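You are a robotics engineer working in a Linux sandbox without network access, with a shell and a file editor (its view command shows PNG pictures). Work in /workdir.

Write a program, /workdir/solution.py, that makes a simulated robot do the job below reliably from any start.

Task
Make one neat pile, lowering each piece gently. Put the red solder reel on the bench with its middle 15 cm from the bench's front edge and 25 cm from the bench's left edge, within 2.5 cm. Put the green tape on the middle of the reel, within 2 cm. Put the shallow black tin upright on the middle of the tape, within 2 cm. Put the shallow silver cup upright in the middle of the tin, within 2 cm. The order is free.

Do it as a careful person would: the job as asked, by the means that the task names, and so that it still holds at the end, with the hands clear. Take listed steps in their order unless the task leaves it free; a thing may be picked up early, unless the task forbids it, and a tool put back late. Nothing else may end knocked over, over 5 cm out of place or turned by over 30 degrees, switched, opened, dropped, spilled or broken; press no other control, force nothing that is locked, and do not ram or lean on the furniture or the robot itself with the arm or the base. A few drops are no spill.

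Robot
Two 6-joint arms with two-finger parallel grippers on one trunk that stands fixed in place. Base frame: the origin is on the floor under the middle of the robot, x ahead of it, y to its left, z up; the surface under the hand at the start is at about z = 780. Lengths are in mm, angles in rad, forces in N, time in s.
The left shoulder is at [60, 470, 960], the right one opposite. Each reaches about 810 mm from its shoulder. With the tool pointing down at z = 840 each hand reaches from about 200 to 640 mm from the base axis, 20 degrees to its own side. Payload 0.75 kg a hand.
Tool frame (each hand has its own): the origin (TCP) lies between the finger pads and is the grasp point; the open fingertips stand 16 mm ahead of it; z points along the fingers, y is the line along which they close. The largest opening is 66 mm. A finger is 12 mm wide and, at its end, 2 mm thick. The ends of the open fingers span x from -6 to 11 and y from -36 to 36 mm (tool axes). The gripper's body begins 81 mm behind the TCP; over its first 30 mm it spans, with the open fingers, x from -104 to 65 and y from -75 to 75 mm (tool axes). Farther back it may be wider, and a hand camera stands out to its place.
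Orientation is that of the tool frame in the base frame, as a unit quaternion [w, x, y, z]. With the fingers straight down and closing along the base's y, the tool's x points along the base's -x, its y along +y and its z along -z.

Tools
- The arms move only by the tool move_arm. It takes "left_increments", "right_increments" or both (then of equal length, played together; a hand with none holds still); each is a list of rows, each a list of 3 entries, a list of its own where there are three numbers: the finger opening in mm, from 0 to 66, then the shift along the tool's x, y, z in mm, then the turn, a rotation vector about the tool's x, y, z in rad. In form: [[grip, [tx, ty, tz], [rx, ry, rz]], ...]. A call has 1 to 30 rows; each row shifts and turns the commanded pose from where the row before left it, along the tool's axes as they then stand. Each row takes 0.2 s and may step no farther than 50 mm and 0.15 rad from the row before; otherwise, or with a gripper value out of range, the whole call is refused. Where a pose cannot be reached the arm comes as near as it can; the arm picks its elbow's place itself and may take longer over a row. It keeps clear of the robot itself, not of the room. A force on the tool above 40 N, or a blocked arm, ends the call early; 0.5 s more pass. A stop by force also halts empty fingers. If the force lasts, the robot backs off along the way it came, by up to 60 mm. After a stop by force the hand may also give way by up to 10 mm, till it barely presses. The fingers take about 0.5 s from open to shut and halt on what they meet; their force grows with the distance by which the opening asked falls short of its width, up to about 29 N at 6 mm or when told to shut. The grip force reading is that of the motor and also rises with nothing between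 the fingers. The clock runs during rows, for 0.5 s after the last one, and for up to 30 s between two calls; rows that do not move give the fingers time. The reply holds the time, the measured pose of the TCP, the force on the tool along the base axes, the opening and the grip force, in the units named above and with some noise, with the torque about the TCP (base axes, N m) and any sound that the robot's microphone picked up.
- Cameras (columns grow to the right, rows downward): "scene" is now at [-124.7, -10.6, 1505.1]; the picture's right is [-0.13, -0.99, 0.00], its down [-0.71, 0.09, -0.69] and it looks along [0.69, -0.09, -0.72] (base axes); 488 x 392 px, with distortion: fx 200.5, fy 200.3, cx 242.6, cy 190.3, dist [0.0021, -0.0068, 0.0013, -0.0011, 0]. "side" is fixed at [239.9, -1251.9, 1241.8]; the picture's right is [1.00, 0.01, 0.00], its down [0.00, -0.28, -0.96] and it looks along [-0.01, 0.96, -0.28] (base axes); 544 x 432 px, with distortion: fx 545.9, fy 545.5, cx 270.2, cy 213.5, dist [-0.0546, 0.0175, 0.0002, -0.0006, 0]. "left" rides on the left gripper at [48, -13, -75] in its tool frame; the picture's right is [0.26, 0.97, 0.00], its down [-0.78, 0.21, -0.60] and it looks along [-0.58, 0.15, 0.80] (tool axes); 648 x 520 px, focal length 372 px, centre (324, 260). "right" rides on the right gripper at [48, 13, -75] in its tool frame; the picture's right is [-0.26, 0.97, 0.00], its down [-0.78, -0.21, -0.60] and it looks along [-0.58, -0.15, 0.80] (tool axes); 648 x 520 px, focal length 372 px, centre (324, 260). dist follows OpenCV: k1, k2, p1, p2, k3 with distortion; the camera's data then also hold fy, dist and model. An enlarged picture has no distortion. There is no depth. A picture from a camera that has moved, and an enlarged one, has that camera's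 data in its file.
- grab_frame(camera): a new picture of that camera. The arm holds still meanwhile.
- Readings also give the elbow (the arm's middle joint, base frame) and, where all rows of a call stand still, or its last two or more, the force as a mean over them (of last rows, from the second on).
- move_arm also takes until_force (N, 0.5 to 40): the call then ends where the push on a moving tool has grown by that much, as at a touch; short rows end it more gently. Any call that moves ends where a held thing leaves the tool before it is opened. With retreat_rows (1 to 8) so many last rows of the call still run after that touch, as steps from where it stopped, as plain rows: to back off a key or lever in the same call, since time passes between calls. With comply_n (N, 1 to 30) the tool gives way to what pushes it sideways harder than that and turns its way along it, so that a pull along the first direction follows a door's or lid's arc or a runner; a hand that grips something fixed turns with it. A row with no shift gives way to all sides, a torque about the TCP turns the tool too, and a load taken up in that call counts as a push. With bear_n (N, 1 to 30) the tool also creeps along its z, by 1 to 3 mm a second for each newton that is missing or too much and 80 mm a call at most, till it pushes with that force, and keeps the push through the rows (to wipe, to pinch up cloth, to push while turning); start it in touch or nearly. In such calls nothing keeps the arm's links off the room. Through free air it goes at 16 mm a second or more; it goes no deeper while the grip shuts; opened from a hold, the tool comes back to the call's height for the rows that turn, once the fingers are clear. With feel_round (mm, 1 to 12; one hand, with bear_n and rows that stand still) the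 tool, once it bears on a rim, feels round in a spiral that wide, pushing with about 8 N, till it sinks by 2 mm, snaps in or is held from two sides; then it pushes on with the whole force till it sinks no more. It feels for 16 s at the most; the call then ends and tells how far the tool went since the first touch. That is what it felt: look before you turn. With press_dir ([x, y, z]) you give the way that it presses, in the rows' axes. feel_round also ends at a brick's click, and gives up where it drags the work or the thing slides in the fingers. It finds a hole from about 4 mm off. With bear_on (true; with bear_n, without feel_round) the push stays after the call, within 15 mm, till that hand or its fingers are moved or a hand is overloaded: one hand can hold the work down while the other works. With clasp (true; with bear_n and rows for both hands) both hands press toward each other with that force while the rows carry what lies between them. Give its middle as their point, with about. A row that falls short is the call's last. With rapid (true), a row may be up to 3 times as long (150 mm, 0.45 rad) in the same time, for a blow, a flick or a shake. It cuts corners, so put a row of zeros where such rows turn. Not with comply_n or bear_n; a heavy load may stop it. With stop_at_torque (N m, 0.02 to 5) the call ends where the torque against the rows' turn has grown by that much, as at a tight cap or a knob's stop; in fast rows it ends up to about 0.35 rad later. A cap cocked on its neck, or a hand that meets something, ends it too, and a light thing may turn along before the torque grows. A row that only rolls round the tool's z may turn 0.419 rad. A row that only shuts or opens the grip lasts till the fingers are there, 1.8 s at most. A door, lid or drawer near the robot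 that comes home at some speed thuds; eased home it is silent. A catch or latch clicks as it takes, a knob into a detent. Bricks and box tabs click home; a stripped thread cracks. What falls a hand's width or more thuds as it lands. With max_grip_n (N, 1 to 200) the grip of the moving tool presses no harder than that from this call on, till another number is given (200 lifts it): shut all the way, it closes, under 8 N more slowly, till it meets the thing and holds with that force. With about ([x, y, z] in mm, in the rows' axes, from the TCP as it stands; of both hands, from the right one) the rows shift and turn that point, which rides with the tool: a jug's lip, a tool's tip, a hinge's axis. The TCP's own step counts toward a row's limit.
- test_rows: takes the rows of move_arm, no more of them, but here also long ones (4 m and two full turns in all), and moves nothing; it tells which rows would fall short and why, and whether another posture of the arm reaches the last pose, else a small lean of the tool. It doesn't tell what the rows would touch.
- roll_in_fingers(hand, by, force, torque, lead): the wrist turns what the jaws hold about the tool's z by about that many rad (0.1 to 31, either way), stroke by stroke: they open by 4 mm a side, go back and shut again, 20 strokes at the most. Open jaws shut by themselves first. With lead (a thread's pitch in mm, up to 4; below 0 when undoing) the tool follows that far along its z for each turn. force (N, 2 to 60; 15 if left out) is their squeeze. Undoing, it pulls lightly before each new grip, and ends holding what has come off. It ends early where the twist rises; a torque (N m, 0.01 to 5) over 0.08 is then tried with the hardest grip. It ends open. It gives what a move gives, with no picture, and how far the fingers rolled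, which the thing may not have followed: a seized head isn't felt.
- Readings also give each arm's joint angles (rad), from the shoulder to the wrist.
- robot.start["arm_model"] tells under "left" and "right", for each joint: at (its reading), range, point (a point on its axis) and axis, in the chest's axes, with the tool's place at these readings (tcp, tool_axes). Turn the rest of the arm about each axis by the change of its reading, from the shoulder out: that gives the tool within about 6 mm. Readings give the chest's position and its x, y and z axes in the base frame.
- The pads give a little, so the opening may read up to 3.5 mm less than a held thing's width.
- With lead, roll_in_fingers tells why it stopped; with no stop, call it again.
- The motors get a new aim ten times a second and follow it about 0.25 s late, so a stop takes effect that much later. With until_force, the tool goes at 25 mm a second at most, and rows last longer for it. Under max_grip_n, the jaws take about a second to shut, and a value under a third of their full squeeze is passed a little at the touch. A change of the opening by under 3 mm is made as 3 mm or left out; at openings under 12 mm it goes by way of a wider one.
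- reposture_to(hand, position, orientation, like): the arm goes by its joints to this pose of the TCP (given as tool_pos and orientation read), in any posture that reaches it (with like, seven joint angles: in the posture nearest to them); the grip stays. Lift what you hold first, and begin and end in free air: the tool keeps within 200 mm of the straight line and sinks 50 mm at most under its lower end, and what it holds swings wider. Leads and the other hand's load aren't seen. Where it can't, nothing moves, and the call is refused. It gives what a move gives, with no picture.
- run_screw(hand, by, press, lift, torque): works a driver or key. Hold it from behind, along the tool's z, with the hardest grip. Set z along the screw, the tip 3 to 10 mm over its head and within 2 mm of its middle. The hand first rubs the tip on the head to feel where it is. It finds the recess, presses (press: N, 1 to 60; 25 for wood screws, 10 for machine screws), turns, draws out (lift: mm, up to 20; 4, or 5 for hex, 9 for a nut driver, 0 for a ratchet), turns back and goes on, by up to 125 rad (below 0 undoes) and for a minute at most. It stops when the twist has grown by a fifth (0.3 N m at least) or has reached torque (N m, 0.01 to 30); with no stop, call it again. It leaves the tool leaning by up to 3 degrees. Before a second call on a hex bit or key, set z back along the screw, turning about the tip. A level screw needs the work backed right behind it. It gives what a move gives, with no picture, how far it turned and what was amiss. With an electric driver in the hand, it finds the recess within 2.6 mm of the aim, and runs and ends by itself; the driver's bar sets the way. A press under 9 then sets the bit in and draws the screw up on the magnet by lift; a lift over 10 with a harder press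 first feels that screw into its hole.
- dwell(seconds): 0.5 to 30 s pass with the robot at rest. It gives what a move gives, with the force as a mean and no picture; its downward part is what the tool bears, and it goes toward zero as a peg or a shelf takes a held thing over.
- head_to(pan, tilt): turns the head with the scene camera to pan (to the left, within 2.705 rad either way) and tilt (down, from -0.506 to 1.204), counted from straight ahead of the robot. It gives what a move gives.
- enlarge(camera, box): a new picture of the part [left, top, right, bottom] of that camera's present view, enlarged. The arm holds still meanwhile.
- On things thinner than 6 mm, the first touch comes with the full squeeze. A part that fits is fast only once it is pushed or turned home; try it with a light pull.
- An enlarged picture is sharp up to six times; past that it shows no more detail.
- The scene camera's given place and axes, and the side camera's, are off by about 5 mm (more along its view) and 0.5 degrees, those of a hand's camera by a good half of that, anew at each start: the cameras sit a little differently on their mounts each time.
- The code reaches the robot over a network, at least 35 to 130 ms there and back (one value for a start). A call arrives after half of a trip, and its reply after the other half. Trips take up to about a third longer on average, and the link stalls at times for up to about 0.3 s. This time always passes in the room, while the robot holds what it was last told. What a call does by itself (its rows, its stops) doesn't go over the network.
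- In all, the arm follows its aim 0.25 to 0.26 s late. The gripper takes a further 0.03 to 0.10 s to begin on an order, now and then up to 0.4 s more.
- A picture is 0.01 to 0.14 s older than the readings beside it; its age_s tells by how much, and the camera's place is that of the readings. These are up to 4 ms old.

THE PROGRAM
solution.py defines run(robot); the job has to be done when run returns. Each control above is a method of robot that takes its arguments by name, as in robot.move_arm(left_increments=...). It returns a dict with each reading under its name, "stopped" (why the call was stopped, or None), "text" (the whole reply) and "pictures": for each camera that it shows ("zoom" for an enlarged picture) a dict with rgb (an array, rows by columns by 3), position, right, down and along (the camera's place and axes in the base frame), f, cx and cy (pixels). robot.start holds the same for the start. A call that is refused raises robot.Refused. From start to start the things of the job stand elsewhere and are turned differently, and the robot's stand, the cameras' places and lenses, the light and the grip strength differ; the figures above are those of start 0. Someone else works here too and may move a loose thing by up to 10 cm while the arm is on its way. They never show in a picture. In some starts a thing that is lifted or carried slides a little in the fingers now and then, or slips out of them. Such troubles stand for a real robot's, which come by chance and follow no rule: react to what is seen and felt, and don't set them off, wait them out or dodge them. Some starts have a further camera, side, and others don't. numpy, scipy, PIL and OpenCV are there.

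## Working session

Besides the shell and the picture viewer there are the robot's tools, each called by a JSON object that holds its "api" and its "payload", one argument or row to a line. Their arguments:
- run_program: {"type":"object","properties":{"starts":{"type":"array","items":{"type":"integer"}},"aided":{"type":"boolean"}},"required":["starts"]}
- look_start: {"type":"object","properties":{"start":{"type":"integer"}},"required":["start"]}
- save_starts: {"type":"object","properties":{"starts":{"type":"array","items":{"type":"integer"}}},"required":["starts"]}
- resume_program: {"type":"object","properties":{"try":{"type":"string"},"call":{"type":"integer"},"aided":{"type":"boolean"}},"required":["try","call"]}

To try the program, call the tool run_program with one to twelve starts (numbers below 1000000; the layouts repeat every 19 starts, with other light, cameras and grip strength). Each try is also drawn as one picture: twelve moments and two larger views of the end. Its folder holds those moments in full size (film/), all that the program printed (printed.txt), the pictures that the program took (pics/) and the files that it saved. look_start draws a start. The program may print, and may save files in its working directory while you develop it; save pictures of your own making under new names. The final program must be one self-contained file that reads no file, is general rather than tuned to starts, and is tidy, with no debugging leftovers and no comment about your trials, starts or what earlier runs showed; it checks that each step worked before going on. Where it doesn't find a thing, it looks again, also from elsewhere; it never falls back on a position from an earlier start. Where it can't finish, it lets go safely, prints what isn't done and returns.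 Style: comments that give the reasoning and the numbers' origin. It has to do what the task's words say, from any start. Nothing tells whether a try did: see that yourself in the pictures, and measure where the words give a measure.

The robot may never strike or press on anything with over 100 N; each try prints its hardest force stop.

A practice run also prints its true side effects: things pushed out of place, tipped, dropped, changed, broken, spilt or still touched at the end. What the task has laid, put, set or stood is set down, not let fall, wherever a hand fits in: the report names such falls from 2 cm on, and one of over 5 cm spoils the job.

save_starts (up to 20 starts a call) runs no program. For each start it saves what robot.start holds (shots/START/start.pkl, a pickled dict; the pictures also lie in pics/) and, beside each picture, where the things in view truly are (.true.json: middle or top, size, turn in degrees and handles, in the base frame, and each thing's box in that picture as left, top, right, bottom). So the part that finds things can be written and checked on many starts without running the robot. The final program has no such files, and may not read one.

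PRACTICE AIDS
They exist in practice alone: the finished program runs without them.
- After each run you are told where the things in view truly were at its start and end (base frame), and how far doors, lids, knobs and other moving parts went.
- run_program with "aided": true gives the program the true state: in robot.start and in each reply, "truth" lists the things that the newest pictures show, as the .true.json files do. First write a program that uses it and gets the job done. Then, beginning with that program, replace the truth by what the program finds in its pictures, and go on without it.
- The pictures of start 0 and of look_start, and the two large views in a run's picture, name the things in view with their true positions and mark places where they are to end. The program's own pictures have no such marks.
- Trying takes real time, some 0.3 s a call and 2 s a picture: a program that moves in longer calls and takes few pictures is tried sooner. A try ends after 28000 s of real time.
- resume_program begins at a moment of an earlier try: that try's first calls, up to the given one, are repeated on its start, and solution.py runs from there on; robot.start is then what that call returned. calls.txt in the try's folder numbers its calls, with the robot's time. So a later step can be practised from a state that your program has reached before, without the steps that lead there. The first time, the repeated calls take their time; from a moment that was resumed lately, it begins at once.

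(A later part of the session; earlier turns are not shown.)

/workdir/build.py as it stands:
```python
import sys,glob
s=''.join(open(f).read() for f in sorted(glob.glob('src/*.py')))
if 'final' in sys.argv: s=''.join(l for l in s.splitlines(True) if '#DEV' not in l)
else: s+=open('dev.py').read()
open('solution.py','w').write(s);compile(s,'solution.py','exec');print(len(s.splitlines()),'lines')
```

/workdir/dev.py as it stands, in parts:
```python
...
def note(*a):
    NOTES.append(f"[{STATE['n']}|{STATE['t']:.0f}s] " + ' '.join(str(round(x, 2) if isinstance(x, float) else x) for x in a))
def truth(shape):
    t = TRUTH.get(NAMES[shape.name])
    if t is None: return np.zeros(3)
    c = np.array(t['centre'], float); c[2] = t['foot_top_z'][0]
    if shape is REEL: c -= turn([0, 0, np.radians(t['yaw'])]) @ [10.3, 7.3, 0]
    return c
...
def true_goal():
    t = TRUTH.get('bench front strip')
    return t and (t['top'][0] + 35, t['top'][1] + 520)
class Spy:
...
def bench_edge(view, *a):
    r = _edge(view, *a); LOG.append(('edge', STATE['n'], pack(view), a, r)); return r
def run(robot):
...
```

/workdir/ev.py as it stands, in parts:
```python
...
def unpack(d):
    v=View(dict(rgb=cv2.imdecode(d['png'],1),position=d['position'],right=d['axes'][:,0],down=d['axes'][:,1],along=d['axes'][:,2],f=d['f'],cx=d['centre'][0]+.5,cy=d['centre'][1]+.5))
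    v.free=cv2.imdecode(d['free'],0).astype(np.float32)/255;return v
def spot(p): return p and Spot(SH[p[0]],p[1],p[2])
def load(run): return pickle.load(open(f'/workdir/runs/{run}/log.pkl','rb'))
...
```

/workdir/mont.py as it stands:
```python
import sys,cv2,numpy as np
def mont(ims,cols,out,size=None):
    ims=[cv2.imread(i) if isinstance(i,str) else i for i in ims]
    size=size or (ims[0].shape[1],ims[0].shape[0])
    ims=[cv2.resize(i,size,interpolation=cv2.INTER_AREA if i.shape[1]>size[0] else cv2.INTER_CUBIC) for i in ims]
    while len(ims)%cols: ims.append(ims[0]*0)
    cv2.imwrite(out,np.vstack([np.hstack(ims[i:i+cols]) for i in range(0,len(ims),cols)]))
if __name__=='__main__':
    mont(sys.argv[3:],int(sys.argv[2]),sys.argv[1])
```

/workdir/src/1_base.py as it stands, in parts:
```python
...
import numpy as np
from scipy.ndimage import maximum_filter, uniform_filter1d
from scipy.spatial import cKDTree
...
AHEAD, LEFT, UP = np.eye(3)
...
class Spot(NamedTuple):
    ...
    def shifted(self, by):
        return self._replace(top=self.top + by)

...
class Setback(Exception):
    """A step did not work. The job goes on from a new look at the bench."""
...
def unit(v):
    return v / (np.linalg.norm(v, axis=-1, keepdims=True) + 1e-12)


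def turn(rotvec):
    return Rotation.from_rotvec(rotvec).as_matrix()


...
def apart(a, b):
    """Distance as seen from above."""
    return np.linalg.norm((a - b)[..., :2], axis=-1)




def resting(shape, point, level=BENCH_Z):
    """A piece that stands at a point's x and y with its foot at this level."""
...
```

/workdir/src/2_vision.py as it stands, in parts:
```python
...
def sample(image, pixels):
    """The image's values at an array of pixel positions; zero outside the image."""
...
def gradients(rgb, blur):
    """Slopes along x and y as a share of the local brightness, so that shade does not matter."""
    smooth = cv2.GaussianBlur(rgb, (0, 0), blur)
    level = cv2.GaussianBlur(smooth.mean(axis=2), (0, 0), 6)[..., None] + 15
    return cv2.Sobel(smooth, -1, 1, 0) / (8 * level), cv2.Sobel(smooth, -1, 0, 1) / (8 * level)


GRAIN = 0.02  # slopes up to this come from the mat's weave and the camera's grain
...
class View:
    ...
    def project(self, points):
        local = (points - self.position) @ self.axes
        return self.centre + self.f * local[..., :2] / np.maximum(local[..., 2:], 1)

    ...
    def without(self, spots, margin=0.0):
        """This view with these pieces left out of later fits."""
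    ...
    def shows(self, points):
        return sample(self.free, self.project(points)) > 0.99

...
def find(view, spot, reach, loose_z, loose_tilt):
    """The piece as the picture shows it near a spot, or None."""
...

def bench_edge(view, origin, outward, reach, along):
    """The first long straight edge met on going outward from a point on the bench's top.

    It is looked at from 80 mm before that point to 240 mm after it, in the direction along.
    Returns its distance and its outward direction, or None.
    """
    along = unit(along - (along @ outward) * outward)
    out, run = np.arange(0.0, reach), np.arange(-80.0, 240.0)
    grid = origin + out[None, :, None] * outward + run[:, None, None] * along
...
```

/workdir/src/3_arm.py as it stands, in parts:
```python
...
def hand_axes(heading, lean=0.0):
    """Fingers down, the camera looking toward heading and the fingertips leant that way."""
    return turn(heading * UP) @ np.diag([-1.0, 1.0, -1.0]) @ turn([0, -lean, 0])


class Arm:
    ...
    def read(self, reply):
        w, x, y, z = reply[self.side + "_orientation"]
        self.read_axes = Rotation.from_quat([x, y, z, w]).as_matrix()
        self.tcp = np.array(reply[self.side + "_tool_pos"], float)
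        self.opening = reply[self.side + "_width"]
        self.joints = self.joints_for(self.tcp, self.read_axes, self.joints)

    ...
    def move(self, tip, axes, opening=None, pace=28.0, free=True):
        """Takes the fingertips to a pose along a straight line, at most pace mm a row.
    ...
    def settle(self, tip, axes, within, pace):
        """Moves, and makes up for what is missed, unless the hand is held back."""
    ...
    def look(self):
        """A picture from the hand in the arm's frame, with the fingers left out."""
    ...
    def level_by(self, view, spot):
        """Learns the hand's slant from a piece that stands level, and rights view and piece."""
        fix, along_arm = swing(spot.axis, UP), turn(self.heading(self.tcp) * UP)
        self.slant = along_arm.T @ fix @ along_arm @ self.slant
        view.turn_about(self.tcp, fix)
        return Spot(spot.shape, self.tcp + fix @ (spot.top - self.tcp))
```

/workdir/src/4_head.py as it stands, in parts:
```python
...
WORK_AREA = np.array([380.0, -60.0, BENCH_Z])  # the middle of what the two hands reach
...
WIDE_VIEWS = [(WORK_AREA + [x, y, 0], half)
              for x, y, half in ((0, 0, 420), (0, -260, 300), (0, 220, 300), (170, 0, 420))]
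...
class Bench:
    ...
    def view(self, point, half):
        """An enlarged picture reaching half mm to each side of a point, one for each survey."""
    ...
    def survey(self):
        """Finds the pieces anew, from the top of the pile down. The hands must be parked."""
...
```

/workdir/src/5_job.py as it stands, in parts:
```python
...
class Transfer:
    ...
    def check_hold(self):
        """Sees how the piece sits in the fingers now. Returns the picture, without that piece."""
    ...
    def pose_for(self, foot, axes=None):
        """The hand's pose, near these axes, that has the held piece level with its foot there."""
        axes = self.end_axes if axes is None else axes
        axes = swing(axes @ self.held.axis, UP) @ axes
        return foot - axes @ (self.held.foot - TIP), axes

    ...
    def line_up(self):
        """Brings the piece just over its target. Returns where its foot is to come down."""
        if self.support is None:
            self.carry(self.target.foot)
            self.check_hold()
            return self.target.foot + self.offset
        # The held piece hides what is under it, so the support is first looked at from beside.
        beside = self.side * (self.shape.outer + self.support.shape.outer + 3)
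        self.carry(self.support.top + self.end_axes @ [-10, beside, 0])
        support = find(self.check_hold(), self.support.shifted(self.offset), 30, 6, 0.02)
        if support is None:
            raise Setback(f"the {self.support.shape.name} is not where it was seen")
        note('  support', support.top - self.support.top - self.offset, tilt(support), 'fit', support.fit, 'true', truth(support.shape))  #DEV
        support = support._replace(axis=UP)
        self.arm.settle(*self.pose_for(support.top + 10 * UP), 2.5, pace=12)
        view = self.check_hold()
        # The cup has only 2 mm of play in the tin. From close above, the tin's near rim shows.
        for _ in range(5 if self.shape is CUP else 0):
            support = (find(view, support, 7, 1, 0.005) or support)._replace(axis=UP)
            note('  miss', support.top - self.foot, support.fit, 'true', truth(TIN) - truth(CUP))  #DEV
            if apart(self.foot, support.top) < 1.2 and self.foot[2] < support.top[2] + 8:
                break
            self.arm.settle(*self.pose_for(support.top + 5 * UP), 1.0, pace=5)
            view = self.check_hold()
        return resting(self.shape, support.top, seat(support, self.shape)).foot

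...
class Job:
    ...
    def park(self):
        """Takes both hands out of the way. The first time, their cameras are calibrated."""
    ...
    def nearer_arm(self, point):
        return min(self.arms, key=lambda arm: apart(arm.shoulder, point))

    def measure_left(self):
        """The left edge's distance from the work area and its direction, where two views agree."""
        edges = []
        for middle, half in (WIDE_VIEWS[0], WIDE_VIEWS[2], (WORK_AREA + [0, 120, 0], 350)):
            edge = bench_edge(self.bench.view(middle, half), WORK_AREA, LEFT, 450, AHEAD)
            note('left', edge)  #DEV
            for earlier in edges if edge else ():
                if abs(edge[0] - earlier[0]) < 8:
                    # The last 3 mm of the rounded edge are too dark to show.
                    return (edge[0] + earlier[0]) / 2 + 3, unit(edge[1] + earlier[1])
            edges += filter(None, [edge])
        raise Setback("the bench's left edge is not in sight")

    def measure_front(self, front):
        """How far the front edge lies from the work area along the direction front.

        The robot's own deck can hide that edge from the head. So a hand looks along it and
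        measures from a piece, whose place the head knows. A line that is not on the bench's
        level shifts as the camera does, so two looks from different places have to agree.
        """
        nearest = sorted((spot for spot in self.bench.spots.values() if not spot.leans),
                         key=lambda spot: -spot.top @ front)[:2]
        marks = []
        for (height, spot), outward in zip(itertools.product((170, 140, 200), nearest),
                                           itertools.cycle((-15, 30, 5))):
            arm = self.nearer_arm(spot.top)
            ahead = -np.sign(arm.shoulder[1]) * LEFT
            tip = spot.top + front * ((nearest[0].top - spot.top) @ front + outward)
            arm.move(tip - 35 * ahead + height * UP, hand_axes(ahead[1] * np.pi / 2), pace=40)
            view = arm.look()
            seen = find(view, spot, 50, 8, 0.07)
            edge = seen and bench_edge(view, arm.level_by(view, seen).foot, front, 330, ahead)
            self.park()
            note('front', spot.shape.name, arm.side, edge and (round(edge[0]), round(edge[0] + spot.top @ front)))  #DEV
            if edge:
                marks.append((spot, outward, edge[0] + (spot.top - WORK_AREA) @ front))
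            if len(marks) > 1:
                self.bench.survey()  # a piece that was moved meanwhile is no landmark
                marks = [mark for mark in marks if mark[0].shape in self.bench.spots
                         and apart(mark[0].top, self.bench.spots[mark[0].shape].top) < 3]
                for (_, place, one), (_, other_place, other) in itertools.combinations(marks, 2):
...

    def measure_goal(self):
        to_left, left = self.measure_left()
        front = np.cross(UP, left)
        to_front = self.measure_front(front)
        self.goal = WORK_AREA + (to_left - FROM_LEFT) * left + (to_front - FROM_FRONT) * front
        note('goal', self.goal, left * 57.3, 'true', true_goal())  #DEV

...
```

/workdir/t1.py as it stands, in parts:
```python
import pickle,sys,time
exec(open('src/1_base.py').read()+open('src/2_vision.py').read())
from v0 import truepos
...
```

```bash
cd /workdir && python3 - <<'E'
s=open('src/2_vision.py').read()
i=s.index('def bench_edge')
s=s[:i]+'''class Edge(NamedTuple):
    """A straight edge: how far it is from some point, the way to it, and how much of it shows."""
    distance: float
    outward: np.ndarray
    fit: float


def straight_edges(view, origin, outward, reach, along):
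    """The long straight edges met on going outward from a point on the bench's top, in turn.

    They are looked at from 80 mm before that point to 240 mm after it, in the direction along.
    """
    along = unit(along - (along @ outward) * outward)
    out, run = np.arange(reach), np.arange(-80, 240, 2)[:, None]
    leans = np.arange(-0.16, 0.161, 0.005)  # the bench's turn and the camera's error together
    fits = []
    for lean in leans:
        grid = origin + (out + lean * run)[..., None] * outward + run[..., None] * along
        # Blurring 30 mm along the line and 2.5 across it wipes out the mat's weave.
        slope, _ = gradients(cv2.blur(sample(view.rgb, view.project(grid)), (1, 15)), 2.5)
        strength = (slope ** 2).mean(axis=2)
        sure = strength / (strength + GRAIN ** 2) * (strength >= maximum_filter(strength, (1, 5)))
        seen = minimum_filter(view.shows(grid), (15, 9))
        hits = (maximum_filter(sure, (1, 3)) * seen).sum(axis=0)
        fits.append(hits / np.maximum(seen.sum(axis=0), 0.4 * len(run)))
    fit, lean = np.max(fits, axis=0), leans[np.argmax(fits, axis=0)]
    # The faint front edge fits by 0.54 or more, the mat's blotches by up to 0.38. The bench's
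    # edges are rounded, and darken about 4 mm before they end.
    return [Edge(out[i] / np.hypot(1, lean[i]) + 4, unit(outward - lean[i] * along), fit[i])
            for i in np.flatnonzero((fit > 0.46) & (fit >= maximum_filter(fit, 7)))]
'''
open('src/2_vision.py','w').write(s)
s=open('src/1_base.py').read()
s=s.replace('import maximum_filter, uniform','import maximum_filter, minimum_filter, uniform').replace('axis=-1)\n\n\n\n\ndef resting','axis=-1)\n\n\ndef resting')
open('src/1_base.py','w').write(s.rstrip('\n')+'\n\n\n')
E
cat > e7.py <<'E'
from ev import *
D=pickle.load(open('edges.pkl','rb'))
o={'L':[],'F':[]}
for k,run,n,v,a,t,sp in D:
    v=unpack(v).without([spot(s) for s in sp],6)
    r=straight_edges(v,*a)
    e=(max(r,key=lambda e:e.fit) if k=='L' else r[0]) if r else None
    o[k].append(f"{run[2]}.{run[9:]}.{n}:{e.distance-t:+.0f}({e.fit:.2f}"+(f",{e.outward[0]*57.3:.1f})" if k=='L' else ')') if e else 'None')
for k in o: print(k,' '.join(o[k]))
E
time python3 e7.py
```

```text
L 5.1.17:+1(0.76,0.3) 6.0.17:-2(0.90,0.9) 6.2.17:-1(0.97,-0.0) 6.3.17:+4(0.83,0.3) 6.4.17:+2(0.88,0.6) 6.5.17:-2(0.82,-0.9) 6.6.17:-3(0.79,0.6) 6.7.17:+1(0.83,-0.9) 6.8.17:-2(0.77,-0.0) 8.11.17:+2(0.82,0.3) 8.11.18:+2(0.83,0.3) 8.12.17:-1(0.84,-0.3) 8.12.18:-1(0.83,-0.3) 8.2.17:-2(0.98,-0.0) 8.2.18:-2(0.98,-0.3) 8.5.17:-2(0.75,-0.3) 8.5.18:-2(0.75,-0.9) 8.8.17:+0(0.78,1.4) 8.8.18:-0(0.76,0.6) 8.9.17:-1(0.76,-0.0) 8.9.18:-1(0.76,-0.3) 8.9.19:-1(0.77,-0.0)
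F 5.1.19:-9(0.47) 5.1.22:-4(0.50) 6.0.19:-2(0.81) 6.0.22:+2(0.80) 6.2.19:-4(0.78) 6.2.22:-5(0.61) 6.3.19:-0(0.66) 6.3.22:-0(0.81) None 6.4.19:-9(0.48) 6.4.22:-5(0.58) 6.5.19:-1(0.63) 6.5.22:-13(0.49) 6.6.19:-3(0.66) 6.6.22:+1(0.80) 6.7.19:-1(0.69) 6.7.22:-5(0.61) 6.8.19:-1(0.64) 6.8.22:-3(0.56) 8.11.20:-5(0.70) 8.11.23:-5(0.81) 8.12.20:-4(0.77) 8.12.23:-8(0.62) 8.12.31:-10(0.52) 8.2.20:-4(0.73) 8.2.23:-4(0.66) 8.5.20:-0(0.65) 8.5.23:-4(0.68) 8.5.31:-1(0.61) 8.8.20:-2(0.54) 8.8.23:-6(0.58) 8.8.31:-0(0.66) 8.9.21:+2(0.58) 8.9.24:-4(0.67) 8.9.32:-4(0.58)
real	0m54.587s
user	0m54.275s
sys	0m0.456s
```

```bash
cd /workdir && python3 - <<'E'
s=open('src/5_job.py').read()
i=s.index('    def measure_left');j=s.index('    def measure_goal')
s=s[:i]+'''    def measure_left(self):
        """The left edge's distance from the work area, and the way to it.

        Against the wall it is the plainest line on that side. Two of three views have to agree.
        """
        edges = [max(straight_edges(self.bench.view(*view), WORK_AREA, LEFT, 450, AHEAD),
                     key=lambda edge: edge.fit, default=None)
                 for view in (WIDE_VIEWS[0], WIDE_VIEWS[2], (WORK_AREA + [0, 120, 0], 350))]
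        note('left', [e and (round(e.distance), round(e.fit, 2)) for e in edges])  #DEV
        edges = agreeing(list(filter(None, edges)))
        if len(edges) < 2:
            raise Setback("the bench's left edge is not in sight")
        return np.mean([edge.distance for edge in edges]), unit(sum(e.outward for e in edges))

    def front_edge(self, spot, front, hand_shift):
        """The front edge as a hand sees it beside a piece, measured from the work area; or None."""
        arm = self.nearer_arm(spot.top)
        ahead = -np.sign(arm.shoulder[1]) * LEFT
        arm.move(spot.top + hand_shift - 35 * ahead, hand_axes(ahead[1] * np.pi / 2), pace=40)
        view = arm.look()
        seen = find(view, spot, 50, 8, 0.07)
        seen = seen and arm.level_by(view, seen)
        self.park()
        if not seen:
            return None
        pieces = [other.shifted(seen.top - spot.top) for other in self.bench.spots.values()]
        edges = straight_edges(view.without(pieces, margin=6), seen.foot, front, 330, ahead)
        # The first lines belong to the bench's rounded edge, the later ones to the robot.
        edge = max((edge for edge in edges if edge.distance < edges[0].distance + 12),
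                   key=lambda edge: edge.fit, default=None)
        note('front', spot.shape.name, arm.side, edge and (round(edge.distance), round(edge.distance + spot.top @ front), round(edge.fit, 2)), 'true', truth(spot.shape)[0] - true_goal()[0] + 150)  #DEV
        return edge and edge._replace(distance=edge.distance + (spot.top - WORK_AREA) @ front)

    def measure_front(self, front):
        """How far the front edge lies from the work area along the direction front.

        The robot's own deck can hide that edge from the head. So a hand looks along it and
        measures from a piece, whose place the head knows. The edge is faint against the floor:
        three looks from different places have to agree.
        """
        nearest = sorted((spot for spot in self.bench.spots.values() if not spot.leans),
                         key=lambda spot: -spot.top @ front)[:2]
        marks = []
        for (height, spot), outward in zip(itertools.product((170, 140, 200, 155), nearest),
                                           itertools.cycle((-15, 30, 5))):
            outward += (nearest[0].top - spot.top) @ front
            if edge := self.front_edge(spot, front, outward * front + height * UP):
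                marks.append((spot, edge))
            if len(marks) >= 3:
                self.bench.survey()  # a piece that was moved meanwhile is no landmark
                marks = [(spot, edge) for spot, edge in marks if spot.shape in self.bench.spots
                         and apart(spot.top, self.bench.spots[spot.shape].top) < 3]
                edges = agreeing([edge for _, edge in marks])
                if len(edges) >= 3:
                    return np.mean([edge.distance for edge in edges])
        raise Setback("the bench's front edge is not in sight")

'''+s[j:]
open('src/5_job.py','w').write(s)
s=open('src/2_vision.py').read()
s+='''

def agreeing(edges):
    """The largest group of these edges that lie within 8 mm of one of them."""
    return max(([other for other in edges if abs(other.distance - edge.distance) < 8]
                for edge in edges), key=len, default=[])
'''
open('src/2_vision.py','w').write(s)
s=open('dev.py').read()
s=s.replace('bench_edge','straight_edges').replace("a, r)); return r","a, [tuple(x) for x in r])); return r").replace("return t and (t['top'][0] + 35, t['top'][1] + 520)","return (t['top'][0] + 35, t['top'][1] + 520) if t else (0, 0)")
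open('dev.py','w').write(s)
E
sed -i 's/    o\[k\].append/    if k=="F" and r: e=max((x for x in r if x.distance<r[0].distance+12),key=lambda x:x.fit)\n    o[k].append/; s/^for k,run,n,v,a,t,sp in D:/for k,run,n,v,a,t,sp in D:\n    if k=="L": continue/' e7.py; python3 e7.py
sed -n '/MOVE tin/,$p' runs/008_start12/notes.txt | cut -c1-170
```

```text
L 
F 5.1.19:-9(0.47) 5.1.22:+5(0.72) 6.0.19:-2(0.81) 6.0.22:+2(0.80) 6.2.19:-4(0.78) 6.2.22:-0(0.79) 6.3.19:-0(0.66) 6.3.22:-0(0.81) None 6.4.19:+2(0.64) 6.4.22:+1(0.77) 6.5.19:-1(0.63) 6.5.22:-13(0.49) 6.6.19:+4(0.81) 6.6.22:+1(0.80) 6.7.19:-1(0.69) 6.7.22:+1(0.70) 6.8.19:+5(0.66) 6.8.22:-3(0.56) 8.11.20:-5(0.70) 8.11.23:+4(0.91) 8.12.20:-4(0.77) 8.12.23:-8(0.62) 8.12.31:-10(0.52) 8.2.20:-4(0.73) 8.2.23:+3(0.95) 8.5.20:-0(0.65) 8.5.23:-4(0.68) 8.5.31:-1(0.61) 8.8.20:-2(0.54) 8.8.23:+2(0.69) 8.8.31:+5(0.85) 8.9.21:+2(0.58) 8.9.24:-4(0.67) 8.9.32:-4(0.58)
[125|173s] MOVE tin right swivel 0.0 lean 0.0 side -1 cost 7.5 rank 0 to [341.2 -88.2 827. ]
[127|179s]   sight [ 1.5  2.4 -1.7] tilt 0.6 fit 0.7
[129|182s]   sight [5.1 1.6 1. ] tilt 0.8 fit 0.72
[130|184s]   settle 0 [0.2 1.7 1.1]
[131|184s]   sight [-0.  -0.7 -0.1] tilt 0.3 fit 0.75
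[132|185s]   settle 0 [-0.8 -0.9 -0.9]
[133|188s]   settle 0 [-0.1 -1.9  0.9]
[134|188s]   sight [-0.4 -0.   0.2] tilt 0.3 fit 0.75
[134|188s]   at grasp [  1.4 -34.3   1.9] offset [ 6.   2.7 -0.7]
[136|190s]   shut 3.4 [  1.2 -35.9   1.9]
[137|192s]   settle 0 [0.6 0.7 1.1]
[138|192s]   held [  1.6 -35.9   3.8] [  2.4  -1.2 -57.2] 3.4 fit 0.67 true [ 310. -270.  795.]
[142|200s]   held [  1.8 -36.1   4.2] [  2.2  -1.9 -57.2] 3.4 fit 0.6 true [ 402. -118.  843.]
[142|200s]   support [-3.5 -6.1  1.1] 0.5 fit 0.86 true [341. -84. 808.]
[144|205s]   settle 1 [-0.3  0.2 -0.7]
[145|205s]   held [  1.5 -36.2   4.3] [  2.3  -1.7 -57.2] 3.4 fit 0.64 true [336. -89. 837.]
[146|207s]   settle 0 [-0.7 -1.2  1.1]
[147|208s]   lower 1.5 [-1.  -0.5 -0.3] true [335. -90. 826.]
[148|210s]   lower -1.0 [-0.8 -0.8 -0.1] true [335. -90. 827.]
[149|211s]   lower -3.5 [ 0.7  1.1 -1.9] true [336. -89. 827.]
[150|213s]   lower -6.0 [ 0.6  1.8 -2.7] true [336. -88. 827.]
[151|214s]   lower -8.5 [ 0.7  1.8 -3.2] true [336. -88. 827.]
[155|219s]   let go 20.4 [ 0.4 -0.4  9.7] 0.5 0.58 true [337. -88. 827.]
[162|227s] survey reel [344.7 -83.  808. ] dz 1 tilt 0.4 fit 0.83 on None true [345.2 -78.4 780. ]
[162|227s] survey cup [ 227.8 -114.2  802. ] dz 2 tilt 0.1 fit 0.69 on None true [ 228. -110.  780.]
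[162|227s] survey tape [341.2 -88.2 827. ] dz 0 tilt 0.0 fit 0.91 on reel true [342. -84. 808.]
[162|227s] survey tin [336.3 -92.6 849. ] dz 1 tilt 0.1 fit 0.67 on tape true [337. -88. 827.]
[163|227s] MOVE cup right swivel -1.2 lean 0.0 side -1 cost 8.6 rank 0 to [336.3 -92.6 830.5]
[165|235s]   sight [ 5.3  0.8 -0.6] tilt 1.0 fit 0.73
[167|237s]   sight [ 3.5 -2.7 -0.1] tilt 0.5 fit 0.62
[169|241s]   settle 1 [-1.2 -1.  -1.1]
[170|241s]   sight [-0.2 -0.8  0.5] tilt 0.3 fit 0.7
[171|243s]   settle 0 [0.9 0.6 0.7]
[172|243s]   sight [ 0.2 -0.1  0. ] tilt 0.4 fit 0.72
[172|243s]   at grasp [  3.1 -30.6   6.8] offset [ 7.4 -2.3 -0.8]
[174|246s]   shut 3.6 [  3.2 -29.8   6.6]
[175|248s]   settle 0 [-0.6 -0.1  0.5]
[176|248s]   held [  2.7 -30.1   7.3] [ -0.3   0.  -57.3] 3.6 fit 0.75 true [ 228. -109.  796.]
[181|261s]   held [  2.3 -29.4   7.1] [ -0.3   0.1 -57.3] 3.6 fit 0.79 true [ 400. -126.  867.]
[181|261s]   support [-5.5 -1.2  0.5] 0.5 fit 0.84 true [337. -88. 827.]
[183|266s]   settle 1 [-0.4 -0.  -0.6]
[184|266s]   held [  2.4 -29.4   6.8] [ -0.3  -0.1 -57.3] 3.6 fit 0.83 true [331. -94. 859.]
[184|266s]   miss [ 5.3  6.8 -9.7] 0.62 true [  6.   6. -32.]
[187|271s]   settle 2 [-0.3  0.3  0.2]
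[188|271s]   held [  2.4 -29.7   7.4] [ -0.5   0.  -57.3] 3.6 fit 0.81 true [336. -87. 855.]
[188|271s]   miss [-0.2 -0.5 -5.3] 0.61 true [  1.  -1. -28.]
[190|274s]   lower 11.0 [ 0.9  0.5 12.7] true [337. -87. 843.]
[192|275s]   lower 8.5 [1.3 0.8 8.3] true [337. -87. 839.]
[194|277s]   lower 6.0 [0.9 0.9 6. ] true [337. -87. 837.]
[196|278s]   lower 3.5 [-0.9  0.8  5.6] true [335. -87. 836.]
[198|280s]   lower 1.0 [-0.4  2.1  5.4] true [335. -86. 836.]
[200|282s]   lower -1.5 [0.3 2.6 4.8] true [336. -85. 836.]
[204|287s]   let go 9.4 [-0.9  0.2 14.4] 0.47 0.83 true [333. -84. 831.]
[209|293s] survey reel [344.7 -83.  808. ] dz 1 tilt 0.2 fit 0.84 on None true [345.2 -78.4 780. ]
[209|293s] survey tape [341.2 -88.2 827. ] dz 0 tilt 0.0 fit 0.91 on reel true [342. -84. 808.]
[209|293s] survey tin [332.2 -88.1 849. ] dz 5 tilt 0.9 fit 0.58 on tape true [333. -84. 827.]
[209|293s] survey cup [332.9 -88.6 852.5] dz 4 tilt 0.2 fit 0.73 on tin true [333. -84. 831.]
[209|293s] cpu 33.75
```

```bash
cd /workdir && python3 - <<'E'
s=open('src/5_job.py').read()
old='''        support = support._replace(axis=UP)
        self.arm.settle(*self.pose_for(support.top + 10 * UP), 2.5, pace=12)
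'''
new='''        support = support._replace(axis=UP)
        # The hand's heading is read some degrees off, so the support seems to drift by up to
        # 8 mm as the hand comes over it. A look from half way shows half of that drift.
        self.arm.settle(*self.pose_for((self.foot + support.top + 10 * UP) / 2), 2.5, pace=12)
        if again := find(self.check_hold(), support, 7, 1, 0.005):
            note('  drift', again.top - support.top, 'fit', again.fit)  #DEV
            support = support.shifted((again.top - support.top) * [2, 2, 0])
        self.arm.settle(*self.pose_for(support.top + 10 * UP), 2.5, pace=12)
'''
assert old in s
s=s.replace(old,new)
open('src/5_job.py','w').write(s)
E
python3 build.py
cat > chk.py <<'E'
import sys,glob,pickle,numpy as np,re
NAMES = {'reel': 'reel of solder wire', 'tape': 'insulating tape', 'tin': 'black parts tin', 'cup': 'tip cleaner cup'}
for run in sorted(glob.glob(f'runs/{sys.argv[1]}_*')):
    T={}
    for e in pickle.load(open(run+'/log.pkl','rb')):
        if e[0]=='call': T.update({t['name']:t for t in e[4].get('truth',[])})
    N=open(run+'/notes.txt').read().splitlines()
    txt=''
    if T:
        P={k:np.array(T[v]['centre'],float) for k,v in NAMES.items()};y=np.radians(T[NAMES['reel']]['yaw'])
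        P['reel'][:2]-=np.array([[np.cos(y),-np.sin(y)],[np.sin(y),np.cos(y)]])@[10.3,7.3]
        g=np.array(T['bench front strip']['top'][:2])+[35,520]
        txt=f"reel {np.round(P['reel'][:2]-g)} "+' '.join(f"{a} {np.linalg.norm(P[a][:2]-P[b][:2]):.0f}/{P[a][2]:.0f}" for a,b in (('tape','reel'),('tin','tape'),('cup','tin')))
    print(run[5:],txt,'moves',''.join(l.split()[2][:3]+l.split()[3][0].upper()+' ' for l in N if ' MOVE ' in l),'fronts',[l.split('] front ')[1].split(' ',2)[2].replace(' true','').split(', ')[0]+'|'+l.split()[-1] for l in N if '] front ' in l])
    for l in N:
        if 'SETBACK' in l or '!!' in l: print('    ',l[:160])
E
```

```text
1221 lines
```

{"api": "run_program", "payload": {
  "starts": [14,15,16,17,18,24,28,31],
  "aided": true
}}

```text
start 14: the program ran to its end; ended at 308 s after 220 calls; force stops 0; side effects: none; picture: runs/009_start14/film.png
truly, at the start (base frame, mm): reel of solder wire middle [335.0, 39.0, 794.0], turned -168.0 degrees; bench front strip top [315.0, -550.0, 780.0], turned -90.0 degrees; insulating tape middle [232.0, 35.0, 789.0], turned 171.0 degrees; black parts tin middle [355.0, -179.0, 791.0], turned -7.0 degrees; tip cleaner cup middle [243.0, -175.0, 791.0], turned 111.0 degrees; sponge middle [460.0, 140.0, 796.0]; pliers middle [497.0, -289.0, 788.0], turned -106.0 degrees; flux brush middle [585.0, -300.0, 788.0], turned -77.0 degrees; dusting brush middle [487.0, -60.0, 788.0], turned -89.0 degrees; green penlight cell middle [490.0, -470.0, 787.0], turned -66.0 degrees; mug middle [625.0, 155.0, 827.0], turned 110.0 degrees; block battery middle [635.0, -165.0, 804.0], turned -55.0 degrees; desk fan vanes middle [728.0, -350.0, 1045.0], turned to 0.0 degrees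 (shut 0.0, open 180.0); ceramic fuse middle [612.0, -100.0, 783.0], turned -90.0 degrees; white penlight cell middle [498.0, -532.0, 787.0], turned -138.0 degrees; blown glass fuse middle [620.0, 0.0, 783.0], turned -50.0 degrees
truly, at the end (base frame, mm): reel of solder wire middle [341.0, -41.0, 794.0], turned -162.0 degrees; bench front strip top [315.0, -550.0, 780.0], turned -90.0 degrees; insulating tape middle [349.0, -31.0, 817.0], turned -131.0 degrees; black parts tin middle [347.0, -24.0, 838.0], turned 6.0 degrees; tip cleaner cup middle [348.0, -25.0, 842.0], turned 162.0 degrees; green penlight cell middle [490.0, -470.0, 787.0], turned -66.0 degrees; white penlight cell middle [498.0, -532.0, 787.0], turned -138.0 degrees; sponge middle [460.0, 140.0, 796.0]; cross screwdriver middle [575.0, -515.0, 795.0], turned -107.0 degrees; pliers middle [497.0, -289.0, 788.0], turned -106.0 degrees; green timing board middle [530.0, -710.0, 785.0], turned -90.0 degrees; flux brush middle [585.0, -300.0, 788.0], turned -77.0 degrees; mug middle [625.0, 155.0, 827.0], turned 110.0 degrees; desk fan vanes middle [728.0, -350.0, 1045.0], turned to 0.0 degrees (shut 0.0, open 180.0); desk fan speed dial middle [700.0, -350.0, 827.0], turned to 0.0 degrees (shut 0.0, open 120.0)
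truly, parts that move: desk fan vanes turns from 0 (shut) to 180 (open) degrees: 0 at the start, 0 to 0 on the way, 0 at the end; desk fan speed dial turns from 0 (shut) to 120 (open) degrees: 0 at the start, 0 to 0 on the way, 0 at the end; top drawer chest drawer slides from 0 (shut) to 315 (open) mm: 0 at the start, 0 to 0 on the way, 0 at the end; second drawer chest drawer slides from 0 (shut) to 315 (open) mm: 0 at the start, 0 to 0 on the way, 0 at the end
The pile stands at its place.

start 15: the program ran to its end; ended at 304 s after 223 calls; force stops 0; side effects: none; picture: runs/009_start15/film.png
truly, at the start (base frame, mm): reel of solder wire middle [369.0, 169.0, 794.0], turned -94.0 degrees; bench front strip top [315.0, -500.0, 780.0], turned -90.0 degrees; insulating tape middle [246.0, 99.0, 789.0], turned 96.0 degrees; black parts tin middle [381.0, -142.0, 791.0], turned -109.0 degrees; tip cleaner cup middle [261.0, -167.0, 791.0], turned 19.0 degrees; sponge middle [460.0, 190.0, 796.0]; pliers middle [497.0, -239.0, 788.0], turned -106.0 degrees; mug middle [625.0, 205.0, 827.0], turned 110.0 degrees; dusting brush middle [487.0, -10.0, 788.0], turned -89.0 degrees; flux brush middle [585.0, -250.0, 788.0], turned -77.0 degrees; green penlight cell middle [490.0, -420.0, 787.0], turned -66.0 degrees; block battery middle [635.0, -115.0, 804.0], turned -55.0 degrees; blown glass fuse middle [620.0, 50.0, 783.0], turned -50.0 degrees; bulged brown capacitor middle [648.0, 94.0, 789.0], turned -130.0 degrees; ceramic fuse middle [612.0, -50.0, 783.0], turned -90.0 degrees; glass fuse middle [616.0, 0.0, 783.0], turned -70.0 degrees
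truly, at the end (base frame, mm): reel of solder wire middle [353.0, 8.0, 794.0], turned -107.0 degrees; bench front strip top [315.0, -500.0, 780.0], turned -90.0 degrees; insulating tape middle [349.0, 20.0, 817.0], turned 56.0 degrees; black parts tin middle [343.0, 26.0, 838.0], turned -94.0 degrees; tip cleaner cup middle [344.0, 25.0, 842.0], turned 85.0 degrees; white penlight cell middle [498.0, -482.0, 787.0], turned -138.0 degrees; green penlight cell middle [490.0, -420.0, 787.0], turned -66.0 degrees; sponge middle [460.0, 190.0, 796.0]; cross screwdriver middle [575.0, -465.0, 795.0], turned -107.0 degrees; green timing board middle [530.0, -660.0, 785.0], turned -90.0 degrees; pliers middle [497.0, -239.0, 788.0], turned -106.0 degrees; mug middle [625.0, 205.0, 827.0], turned 110.0 degrees; cement resistor middle [500.0, -770.0, 784.0], turned -20.0 degrees; flux brush middle [585.0, -250.0, 788.0], turned -77.0 degrees; desk fan vanes middle [728.0, -300.0, 1045.0], turned to 0.0 degrees (shut 0.0, open 180.0)
truly, parts that move: desk fan vanes turns from 0 (shut) to 180 (open) degrees: 0 at the start, 0 to 0 on the way, 0 at the end; second drawer chest drawer slides from 0 (shut) to 315 (open) mm: 0 at the start, 0 to 0 on the way, 0 at the end
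Starting over with the cup: the right arm stopped: stopped in row 6 (right hand): the held thing left the tool; the commanded pose is now the measured one.
The pile stands at its place.

start 16: the program ran to its end; ended at 279 s after 197 calls; force stops 0; side effects: none; picture: runs/009_start16/film.png
truly, at the start (base frame, mm): reel of solder wire middle [400.0, 11.0, 794.0], turned -85.0 degrees; bench front strip top [365.0, -600.0, 780.0], turned -90.0 degrees; insulating tape middle [284.0, 53.0, 789.0], turned 167.0 degrees; black parts tin middle [423.0, -231.0, 791.0], turned -176.0 degrees; tip cleaner cup middle [301.0, -125.0, 791.0], turned -178.0 degrees; dusting brush middle [537.0, -110.0, 788.0], turned -89.0 degrees; pliers middle [547.0, -339.0, 788.0], turned -106.0 degrees; sponge middle [510.0, 90.0, 796.0]; flux brush middle [635.0, -350.0, 788.0], turned -77.0 degrees; block battery middle [685.0, -215.0, 804.0], turned -55.0 degrees; ceramic fuse middle [662.0, -150.0, 783.0], turned -90.0 degrees; glass fuse middle [666.0, -100.0, 783.0], turned -70.0 degrees; big black capacitor middle [702.0, -144.0, 791.0], turned -70.0 degrees; dark blue capacitor middle [692.0, -105.0, 788.0], turned 25.0 degrees; blown glass fuse middle [670.0, -50.0, 783.0], turned -50.0 degrees; green penlight cell middle [540.0, -520.0, 787.0], turned -66.0 degrees
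truly, at the end (base frame, mm): reel of solder wire middle [405.0, -90.0, 794.0], turned -97.0 degrees; bench front strip top [365.0, -600.0, 780.0], turned -90.0 degrees; insulating tape middle [400.0, -78.0, 817.0], turned 125.0 degrees; black parts tin middle [398.0, -75.0, 838.0], turned -161.0 degrees; tip cleaner cup middle [397.0, -75.0, 842.0], turned 176.0 degrees; green penlight cell middle [540.0, -520.0, 787.0], turned -66.0 degrees; white penlight cell middle [548.0, -582.0, 787.0], turned -138.0 degrees; pliers middle [547.0, -339.0, 788.0], turned -106.0 degrees; sponge middle [510.0, 90.0, 796.0]; cross screwdriver middle [625.0, -565.0, 795.0], turned -107.0 degrees; flux brush middle [635.0, -350.0, 788.0], turned -77.0 degrees; green timing board middle [580.0, -760.0, 785.0], turned -90.0 degrees
truly, parts that move: top drawer chest drawer slides from 0 (shut) to 315 (open) mm: 0 at the start, 0 to 0 on the way, 0 at the end
The pile stands at its place.

start 17: the program ran to its end; ended at 280 s after 199 calls; force stops 0; side effects: none; picture: runs/009_start17/film.png
truly, at the start (base frame, mm): reel of solder wire middle [377.0, 60.0, 794.0], turned -90.0 degrees; bench front strip top [315.0, -550.0, 780.0], turned -90.0 degrees; insulating tape middle [255.0, 102.0, 789.0], turned -137.0 degrees; black parts tin middle [384.0, -263.0, 791.0], turned 32.0 degrees; tip cleaner cup middle [268.0, -188.0, 791.0], turned -148.0 degrees; pliers middle [497.0, -289.0, 788.0], turned -106.0 degrees; sponge middle [460.0, 140.0, 796.0]; dusting brush middle [487.0, -60.0, 788.0], turned -89.0 degrees; flux brush middle [585.0, -300.0, 788.0], turned -77.0 degrees; block battery middle [635.0, -165.0, 804.0], turned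 -55.0 degrees; ceramic fuse middle [612.0, -100.0, 783.0], turned -90.0 degrees; mug middle [625.0, 155.0, 827.0], turned 110.0 degrees; green penlight cell middle [490.0, -470.0, 787.0], turned -66.0 degrees; glass fuse middle [616.0, -50.0, 783.0], turned -70.0 degrees; blown glass fuse middle [620.0, 0.0, 783.0], turned -50.0 degrees; big black capacitor middle [652.0, -94.0, 791.0], turned -70.0 degrees
truly, at the end (base frame, mm): reel of solder wire middle [357.0, -39.0, 794.0], turned -94.0 degrees; bench front strip top [315.0, -550.0, 780.0], turned -90.0 degrees; insulating tape middle [352.0, -29.0, 817.0], turned -177.0 degrees; black parts tin middle [348.0, -28.0, 838.0], turned 59.0 degrees; tip cleaner cup middle [349.0, -30.0, 842.0], turned -117.0 degrees; green penlight cell middle [490.0, -470.0, 787.0], turned -66.0 degrees; white penlight cell middle [498.0, -532.0, 787.0], turned -138.0 degrees; sponge middle [460.0, 140.0, 796.0]; cross screwdriver middle [575.0, -515.0, 795.0], turned -107.0 degrees; pliers middle [497.0, -289.0, 788.0], turned -106.0 degrees; green timing board middle [530.0, -710.0, 785.0], turned -90.0 degrees; flux brush middle [585.0, -300.0, 788.0], turned -77.0 degrees; mug middle [625.0, 155.0, 827.0], turned 110.0 degrees; desk fan vanes middle [728.0, -350.0, 1045.0], turned to 0.0 degrees (shut 0.0, open 180.0); desk fan speed dial middle [700.0, -350.0, 827.0], turned to 0.0 degrees (shut 0.0, open 120.0)
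truly, parts that move: desk fan vanes turns from 0 (shut) to 180 (open) degrees: 0 at the start, 0 to 0 on the way, 0 at the end; desk fan speed dial turns from 0 (shut) to 120 (open) degrees: 0 at the start, 0 to 0 on the way, 0 at the end; top drawer chest drawer slides from 0 (shut) to 315 (open) mm: 0 at the start, 0 to 0 on the way, 0 at the end
The pile stands at its place.

start 18: the program ran to its end; ended at 284 s after 204 calls; force stops 0; side effects: none; picture: runs/009_start18/film.png
truly, at the start (base frame, mm): reel of solder wire middle [398.0, 24.0, 794.0], turned -158.0 degrees; bench front strip top [315.0, -550.0, 780.0], turned -90.0 degrees; insulating tape middle [269.0, 118.0, 789.0], turned -87.0 degrees; black parts tin middle [400.0, -222.0, 791.0], turned 177.0 degrees; tip cleaner cup middle [240.0, -195.0, 791.0], turned 26.0 degrees; pliers middle [497.0, -289.0, 788.0], turned -106.0 degrees; dusting brush middle [487.0, -60.0, 788.0], turned -89.0 degrees; flux brush middle [585.0, -300.0, 788.0], turned -77.0 degrees; sponge middle [460.0, 140.0, 796.0]; block battery middle [635.0, -165.0, 804.0], turned -55.0 degrees; green penlight cell middle [490.0, -470.0, 787.0], turned -66.0 degrees; ceramic fuse middle [612.0, -100.0, 783.0], turned -90.0 degrees; desk fan vanes middle [728.0, -350.0, 1045.0], turned to 0.0 degrees (shut 0.0, open 180.0); big black capacitor middle [652.0, -94.0, 791.0], turned -70.0 degrees; glass fuse middle [616.0, -50.0, 783.0], turned -70.0 degrees; desk fan speed dial middle [700.0, -350.0, 827.0], turned to 0.0 degrees (shut 0.0, open 120.0)
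truly, at the end (base frame, mm): reel of solder wire middle [345.0, -38.0, 794.0], turned -157.0 degrees; bench front strip top [315.0, -550.0, 780.0], turned -90.0 degrees; insulating tape middle [354.0, -30.0, 817.0], turned -112.0 degrees; black parts tin middle [355.0, -26.0, 838.0], turned -163.0 degrees; tip cleaner cup middle [356.0, -25.0, 842.0], turned 74.0 degrees; green penlight cell middle [490.0, -470.0, 787.0], turned -66.0 degrees; white penlight cell middle [498.0, -532.0, 787.0], turned -138.0 degrees; sponge middle [460.0, 140.0, 796.0]; cross screwdriver middle [575.0, -515.0, 795.0], turned -107.0 degrees; pliers middle [497.0, -289.0, 788.0], turned -106.0 degrees; green timing board middle [530.0, -710.0, 785.0], turned -90.0 degrees; flux brush middle [585.0, -300.0, 788.0], turned -77.0 degrees; mug middle [625.0, 155.0, 827.0], turned 110.0 degrees; desk fan vanes middle [728.0, -350.0, 1045.0], turned to 0.0 degrees (shut 0.0, open 180.0); desk fan speed dial middle [700.0, -350.0, 827.0], turned to 0.0 degrees (shut 0.0, open 120.0); cement resistor middle [500.0, -820.0, 784.0], turned -20.0 degrees
truly, parts that move: desk fan vanes turns from 0 (shut) to 180 (open) degrees: 0 at the start, 0 to 0 on the way, 0 at the end; desk fan speed dial turns from 0 (shut) to 120 (open) degrees: 0 at the start, 0 to 0 on the way, 0 at the end
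The pile stands at its place.

start 24: the program ran to its end; ended at 297 s after 204 calls; force stops 0; side effects: none; picture: runs/009_start24/film.png
truly, at the start (base frame, mm): reel of solder wire middle [446.0, -54.0, 794.0], turned 170.0 degrees; bench front strip top [365.0, -600.0, 780.0], turned -90.0 degrees; insulating tape middle [322.0, 66.0, 789.0], turned -29.0 degrees; black parts tin middle [386.0, -179.0, 791.0], turned -104.0 degrees; tip cleaner cup middle [336.0, -286.0, 791.0], turned 58.0 degrees; sponge middle [510.0, 90.0, 796.0]; dusting brush middle [537.0, -110.0, 788.0], turned -89.0 degrees; pliers middle [547.0, -339.0, 788.0], turned -106.0 degrees; green penlight cell middle [540.0, -520.0, 787.0], turned -66.0 degrees; flux brush middle [635.0, -350.0, 788.0], turned -77.0 degrees; mug middle [675.0, 105.0, 827.0], turned 110.0 degrees; white penlight cell middle [548.0, -582.0, 787.0], turned -138.0 degrees; blown glass fuse middle [670.0, -50.0, 783.0], turned -50.0 degrees; glass fuse middle [666.0, -100.0, 783.0], turned -70.0 degrees; bulged brown capacitor middle [698.0, -6.0, 789.0], turned -130.0 degrees; desk fan vanes middle [778.0, -400.0, 1045.0], turned to 0.0 degrees (shut 0.0, open 180.0)
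truly, at the end (base frame, mm): reel of solder wire middle [390.0, -81.0, 794.0], turned 172.0 degrees; bench front strip top [365.0, -600.0, 780.0], turned -90.0 degrees; insulating tape middle [405.0, -78.0, 817.0], turned -49.0 degrees; black parts tin middle [403.0, -73.0, 838.0], turned -97.0 degrees; tip cleaner cup middle [404.0, -74.0, 842.0], turned 75.0 degrees; green penlight cell middle [540.0, -520.0, 787.0], turned -66.0 degrees; white penlight cell middle [548.0, -582.0, 787.0], turned -138.0 degrees; pliers middle [547.0, -339.0, 788.0], turned -106.0 degrees; sponge middle [510.0, 90.0, 796.0]; cross screwdriver middle [625.0, -565.0, 795.0], turned -107.0 degrees; flux brush middle [635.0, -350.0, 788.0], turned -77.0 degrees; green timing board middle [580.0, -760.0, 785.0], turned -90.0 degrees
truly, parts that move: desk fan vanes turns from 0 (shut) to 180 (open) degrees: 0 at the start, 0 to 0 on the way, 0 at the end; desk fan speed dial turns from 0 (shut) to 120 (open) degrees: 0 at the start, 0 to 0 on the way, 0 at the end; top drawer chest drawer slides from 0 (shut) to 315 (open) mm: 0 at the start, 0 to 0 on the way, 0 at the end
The pile stands at its place.

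start 28: the program ran to its end; ended at 313 s after 221 calls; force stops 0; side effects: none; picture: runs/009_start28/film.png
truly, at the start (base frame, mm): reel of solder wire middle [402.0, 96.0, 794.0], turned 16.0 degrees; bench front strip top [365.0, -600.0, 780.0], turned -90.0 degrees; insulating tape middle [302.0, -12.0, 789.0], turned -171.0 degrees; black parts tin middle [433.0, -218.0, 791.0], turned 176.0 degrees; tip cleaner cup middle [318.0, -301.0, 791.0], turned 4.0 degrees; sponge middle [510.0, 90.0, 796.0]; pliers middle [547.0, -339.0, 788.0], turned -106.0 degrees; dusting brush middle [537.0, -110.0, 788.0], turned -89.0 degrees; flux brush middle [635.0, -350.0, 788.0], turned -77.0 degrees; green penlight cell middle [540.0, -520.0, 787.0], turned -66.0 degrees; block battery middle [685.0, -215.0, 804.0], turned -55.0 degrees; mug middle [675.0, 105.0, 827.0], turned 110.0 degrees; ceramic fuse middle [662.0, -150.0, 783.0], turned -90.0 degrees; blown glass fuse middle [670.0, -50.0, 783.0], turned -50.0 degrees; glass fuse middle [666.0, -100.0, 783.0], turned -70.0 degrees; bulged brown capacitor middle [698.0, -6.0, 789.0], turned -130.0 degrees
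truly, at the end (base frame, mm): reel of solder wire middle [405.0, -72.0, 794.0], turned 18.0 degrees; bench front strip top [365.0, -600.0, 780.0], turned -90.0 degrees; insulating tape middle [397.0, -82.0, 817.0], turned -177.0 degrees; black parts tin middle [395.0, -78.0, 838.0], turned -168.0 degrees; tip cleaner cup middle [397.0, -79.0, 842.0], turned 23.0 degrees; green penlight cell middle [540.0, -520.0, 787.0], turned -66.0 degrees; white penlight cell middle [548.0, -582.0, 787.0], turned -138.0 degrees; pliers middle [547.0, -339.0, 788.0], turned -106.0 degrees; sponge middle [510.0, 90.0, 796.0]; cross screwdriver middle [625.0, -565.0, 795.0], turned -107.0 degrees; flux brush middle [635.0, -350.0, 788.0], turned -77.0 degrees; green timing board middle [580.0, -760.0, 785.0], turned -90.0 degrees
truly, parts that move: top drawer chest drawer slides from 0 (shut) to 315 (open) mm: 0 at the start, 0 to 0 on the way, 0 at the end
Starting over with the tape: the tape is not where it was seen.
The pile stands at its place.

start 31: the program ran to its end; ended at 295 s after 214 calls; force stops 0; side effects: none; picture: runs/009_start31/film.png
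truly, at the start (base frame, mm): reel of solder wire middle [335.0, 82.0, 794.0], turned -5.0 degrees; bench front strip top [315.0, -600.0, 780.0], turned -90.0 degrees; insulating tape middle [235.0, 34.0, 789.0], turned 116.0 degrees; black parts tin middle [310.0, -270.0, 791.0], turned 24.0 degrees; tip cleaner cup middle [228.0, -110.0, 791.0], turned 76.0 degrees; sponge middle [460.0, 90.0, 796.0]; dusting brush middle [487.0, -110.0, 788.0], turned -89.0 degrees; pliers middle [497.0, -339.0, 788.0], turned -106.0 degrees; flux brush middle [585.0, -350.0, 788.0], turned -77.0 degrees; ceramic fuse middle [612.0, -150.0, 783.0], turned -90.0 degrees; block battery middle [635.0, -215.0, 804.0], turned -55.0 degrees; mug middle [625.0, 105.0, 827.0], turned 110.0 degrees; glass fuse middle [616.0, -100.0, 783.0], turned -70.0 degrees; big black capacitor middle [652.0, -144.0, 791.0], turned -70.0 degrees; dark blue capacitor middle [642.0, -106.0, 788.0], turned 25.0 degrees; bulged brown capacitor middle [648.0, -6.0, 789.0], turned -130.0 degrees
truly, at the end (base frame, mm): reel of solder wire middle [370.0, -73.0, 794.0], turned -17.0 degrees; bench front strip top [315.0, -600.0, 780.0], turned -90.0 degrees; insulating tape middle [358.0, -76.0, 817.0], turned 166.0 degrees; black parts tin middle [352.0, -71.0, 838.0], turned 47.0 degrees; tip cleaner cup middle [353.0, -72.0, 842.0], turned 124.0 degrees; green penlight cell middle [490.0, -520.0, 787.0], turned -66.0 degrees; white penlight cell middle [498.0, -582.0, 787.0], turned -138.0 degrees; pliers middle [497.0, -339.0, 788.0], turned -106.0 degrees; cross screwdriver middle [575.0, -565.0, 795.0], turned -107.0 degrees; sponge middle [460.0, 90.0, 796.0]; flux brush middle [585.0, -350.0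, 788.0], turned -77.0 degrees; desk fan vanes middle [728.0, -400.0, 1045.0], turned to 0.0 degrees (shut 0.0, open 180.0); green timing board middle [530.0, -760.0, 785.0], turned -90.0 degrees; desk fan speed dial middle [700.0, -400.0, 827.0], turned to 0.0 degrees (shut 0.0, open 120.0); mug middle [625.0, 105.0, 827.0], turned 110.0 degrees
truly, parts that move: desk fan vanes turns from 0 (shut) to 180 (open) degrees: 0 at the start, 0 to 0 on the way, 0 at the end; desk fan speed dial turns from 0 (shut) to 120 (open) degrees: 0 at the start, 0 to 0 on the way, 0 at the end; top drawer chest drawer slides from 0 (shut) to 315 (open) mm: 0 at the start, 0 to 0 on the way, 0 at the end; second drawer chest drawer slides from 0 (shut) to 315 (open) mm: 0 at the start, 0 to 0 on the way, 0 at the end; third third small parts cabinet drawer slides from 0 (shut) to 125 (open) mm: 0 at the start, 0 to 0 on the way, 0 at the end; second third small parts cabinet drawer slides from 0 (shut) to 125 (open) mm: 0 at the start, 0 to 0 on the way, 0 at the end
The pile stands at its place.
```

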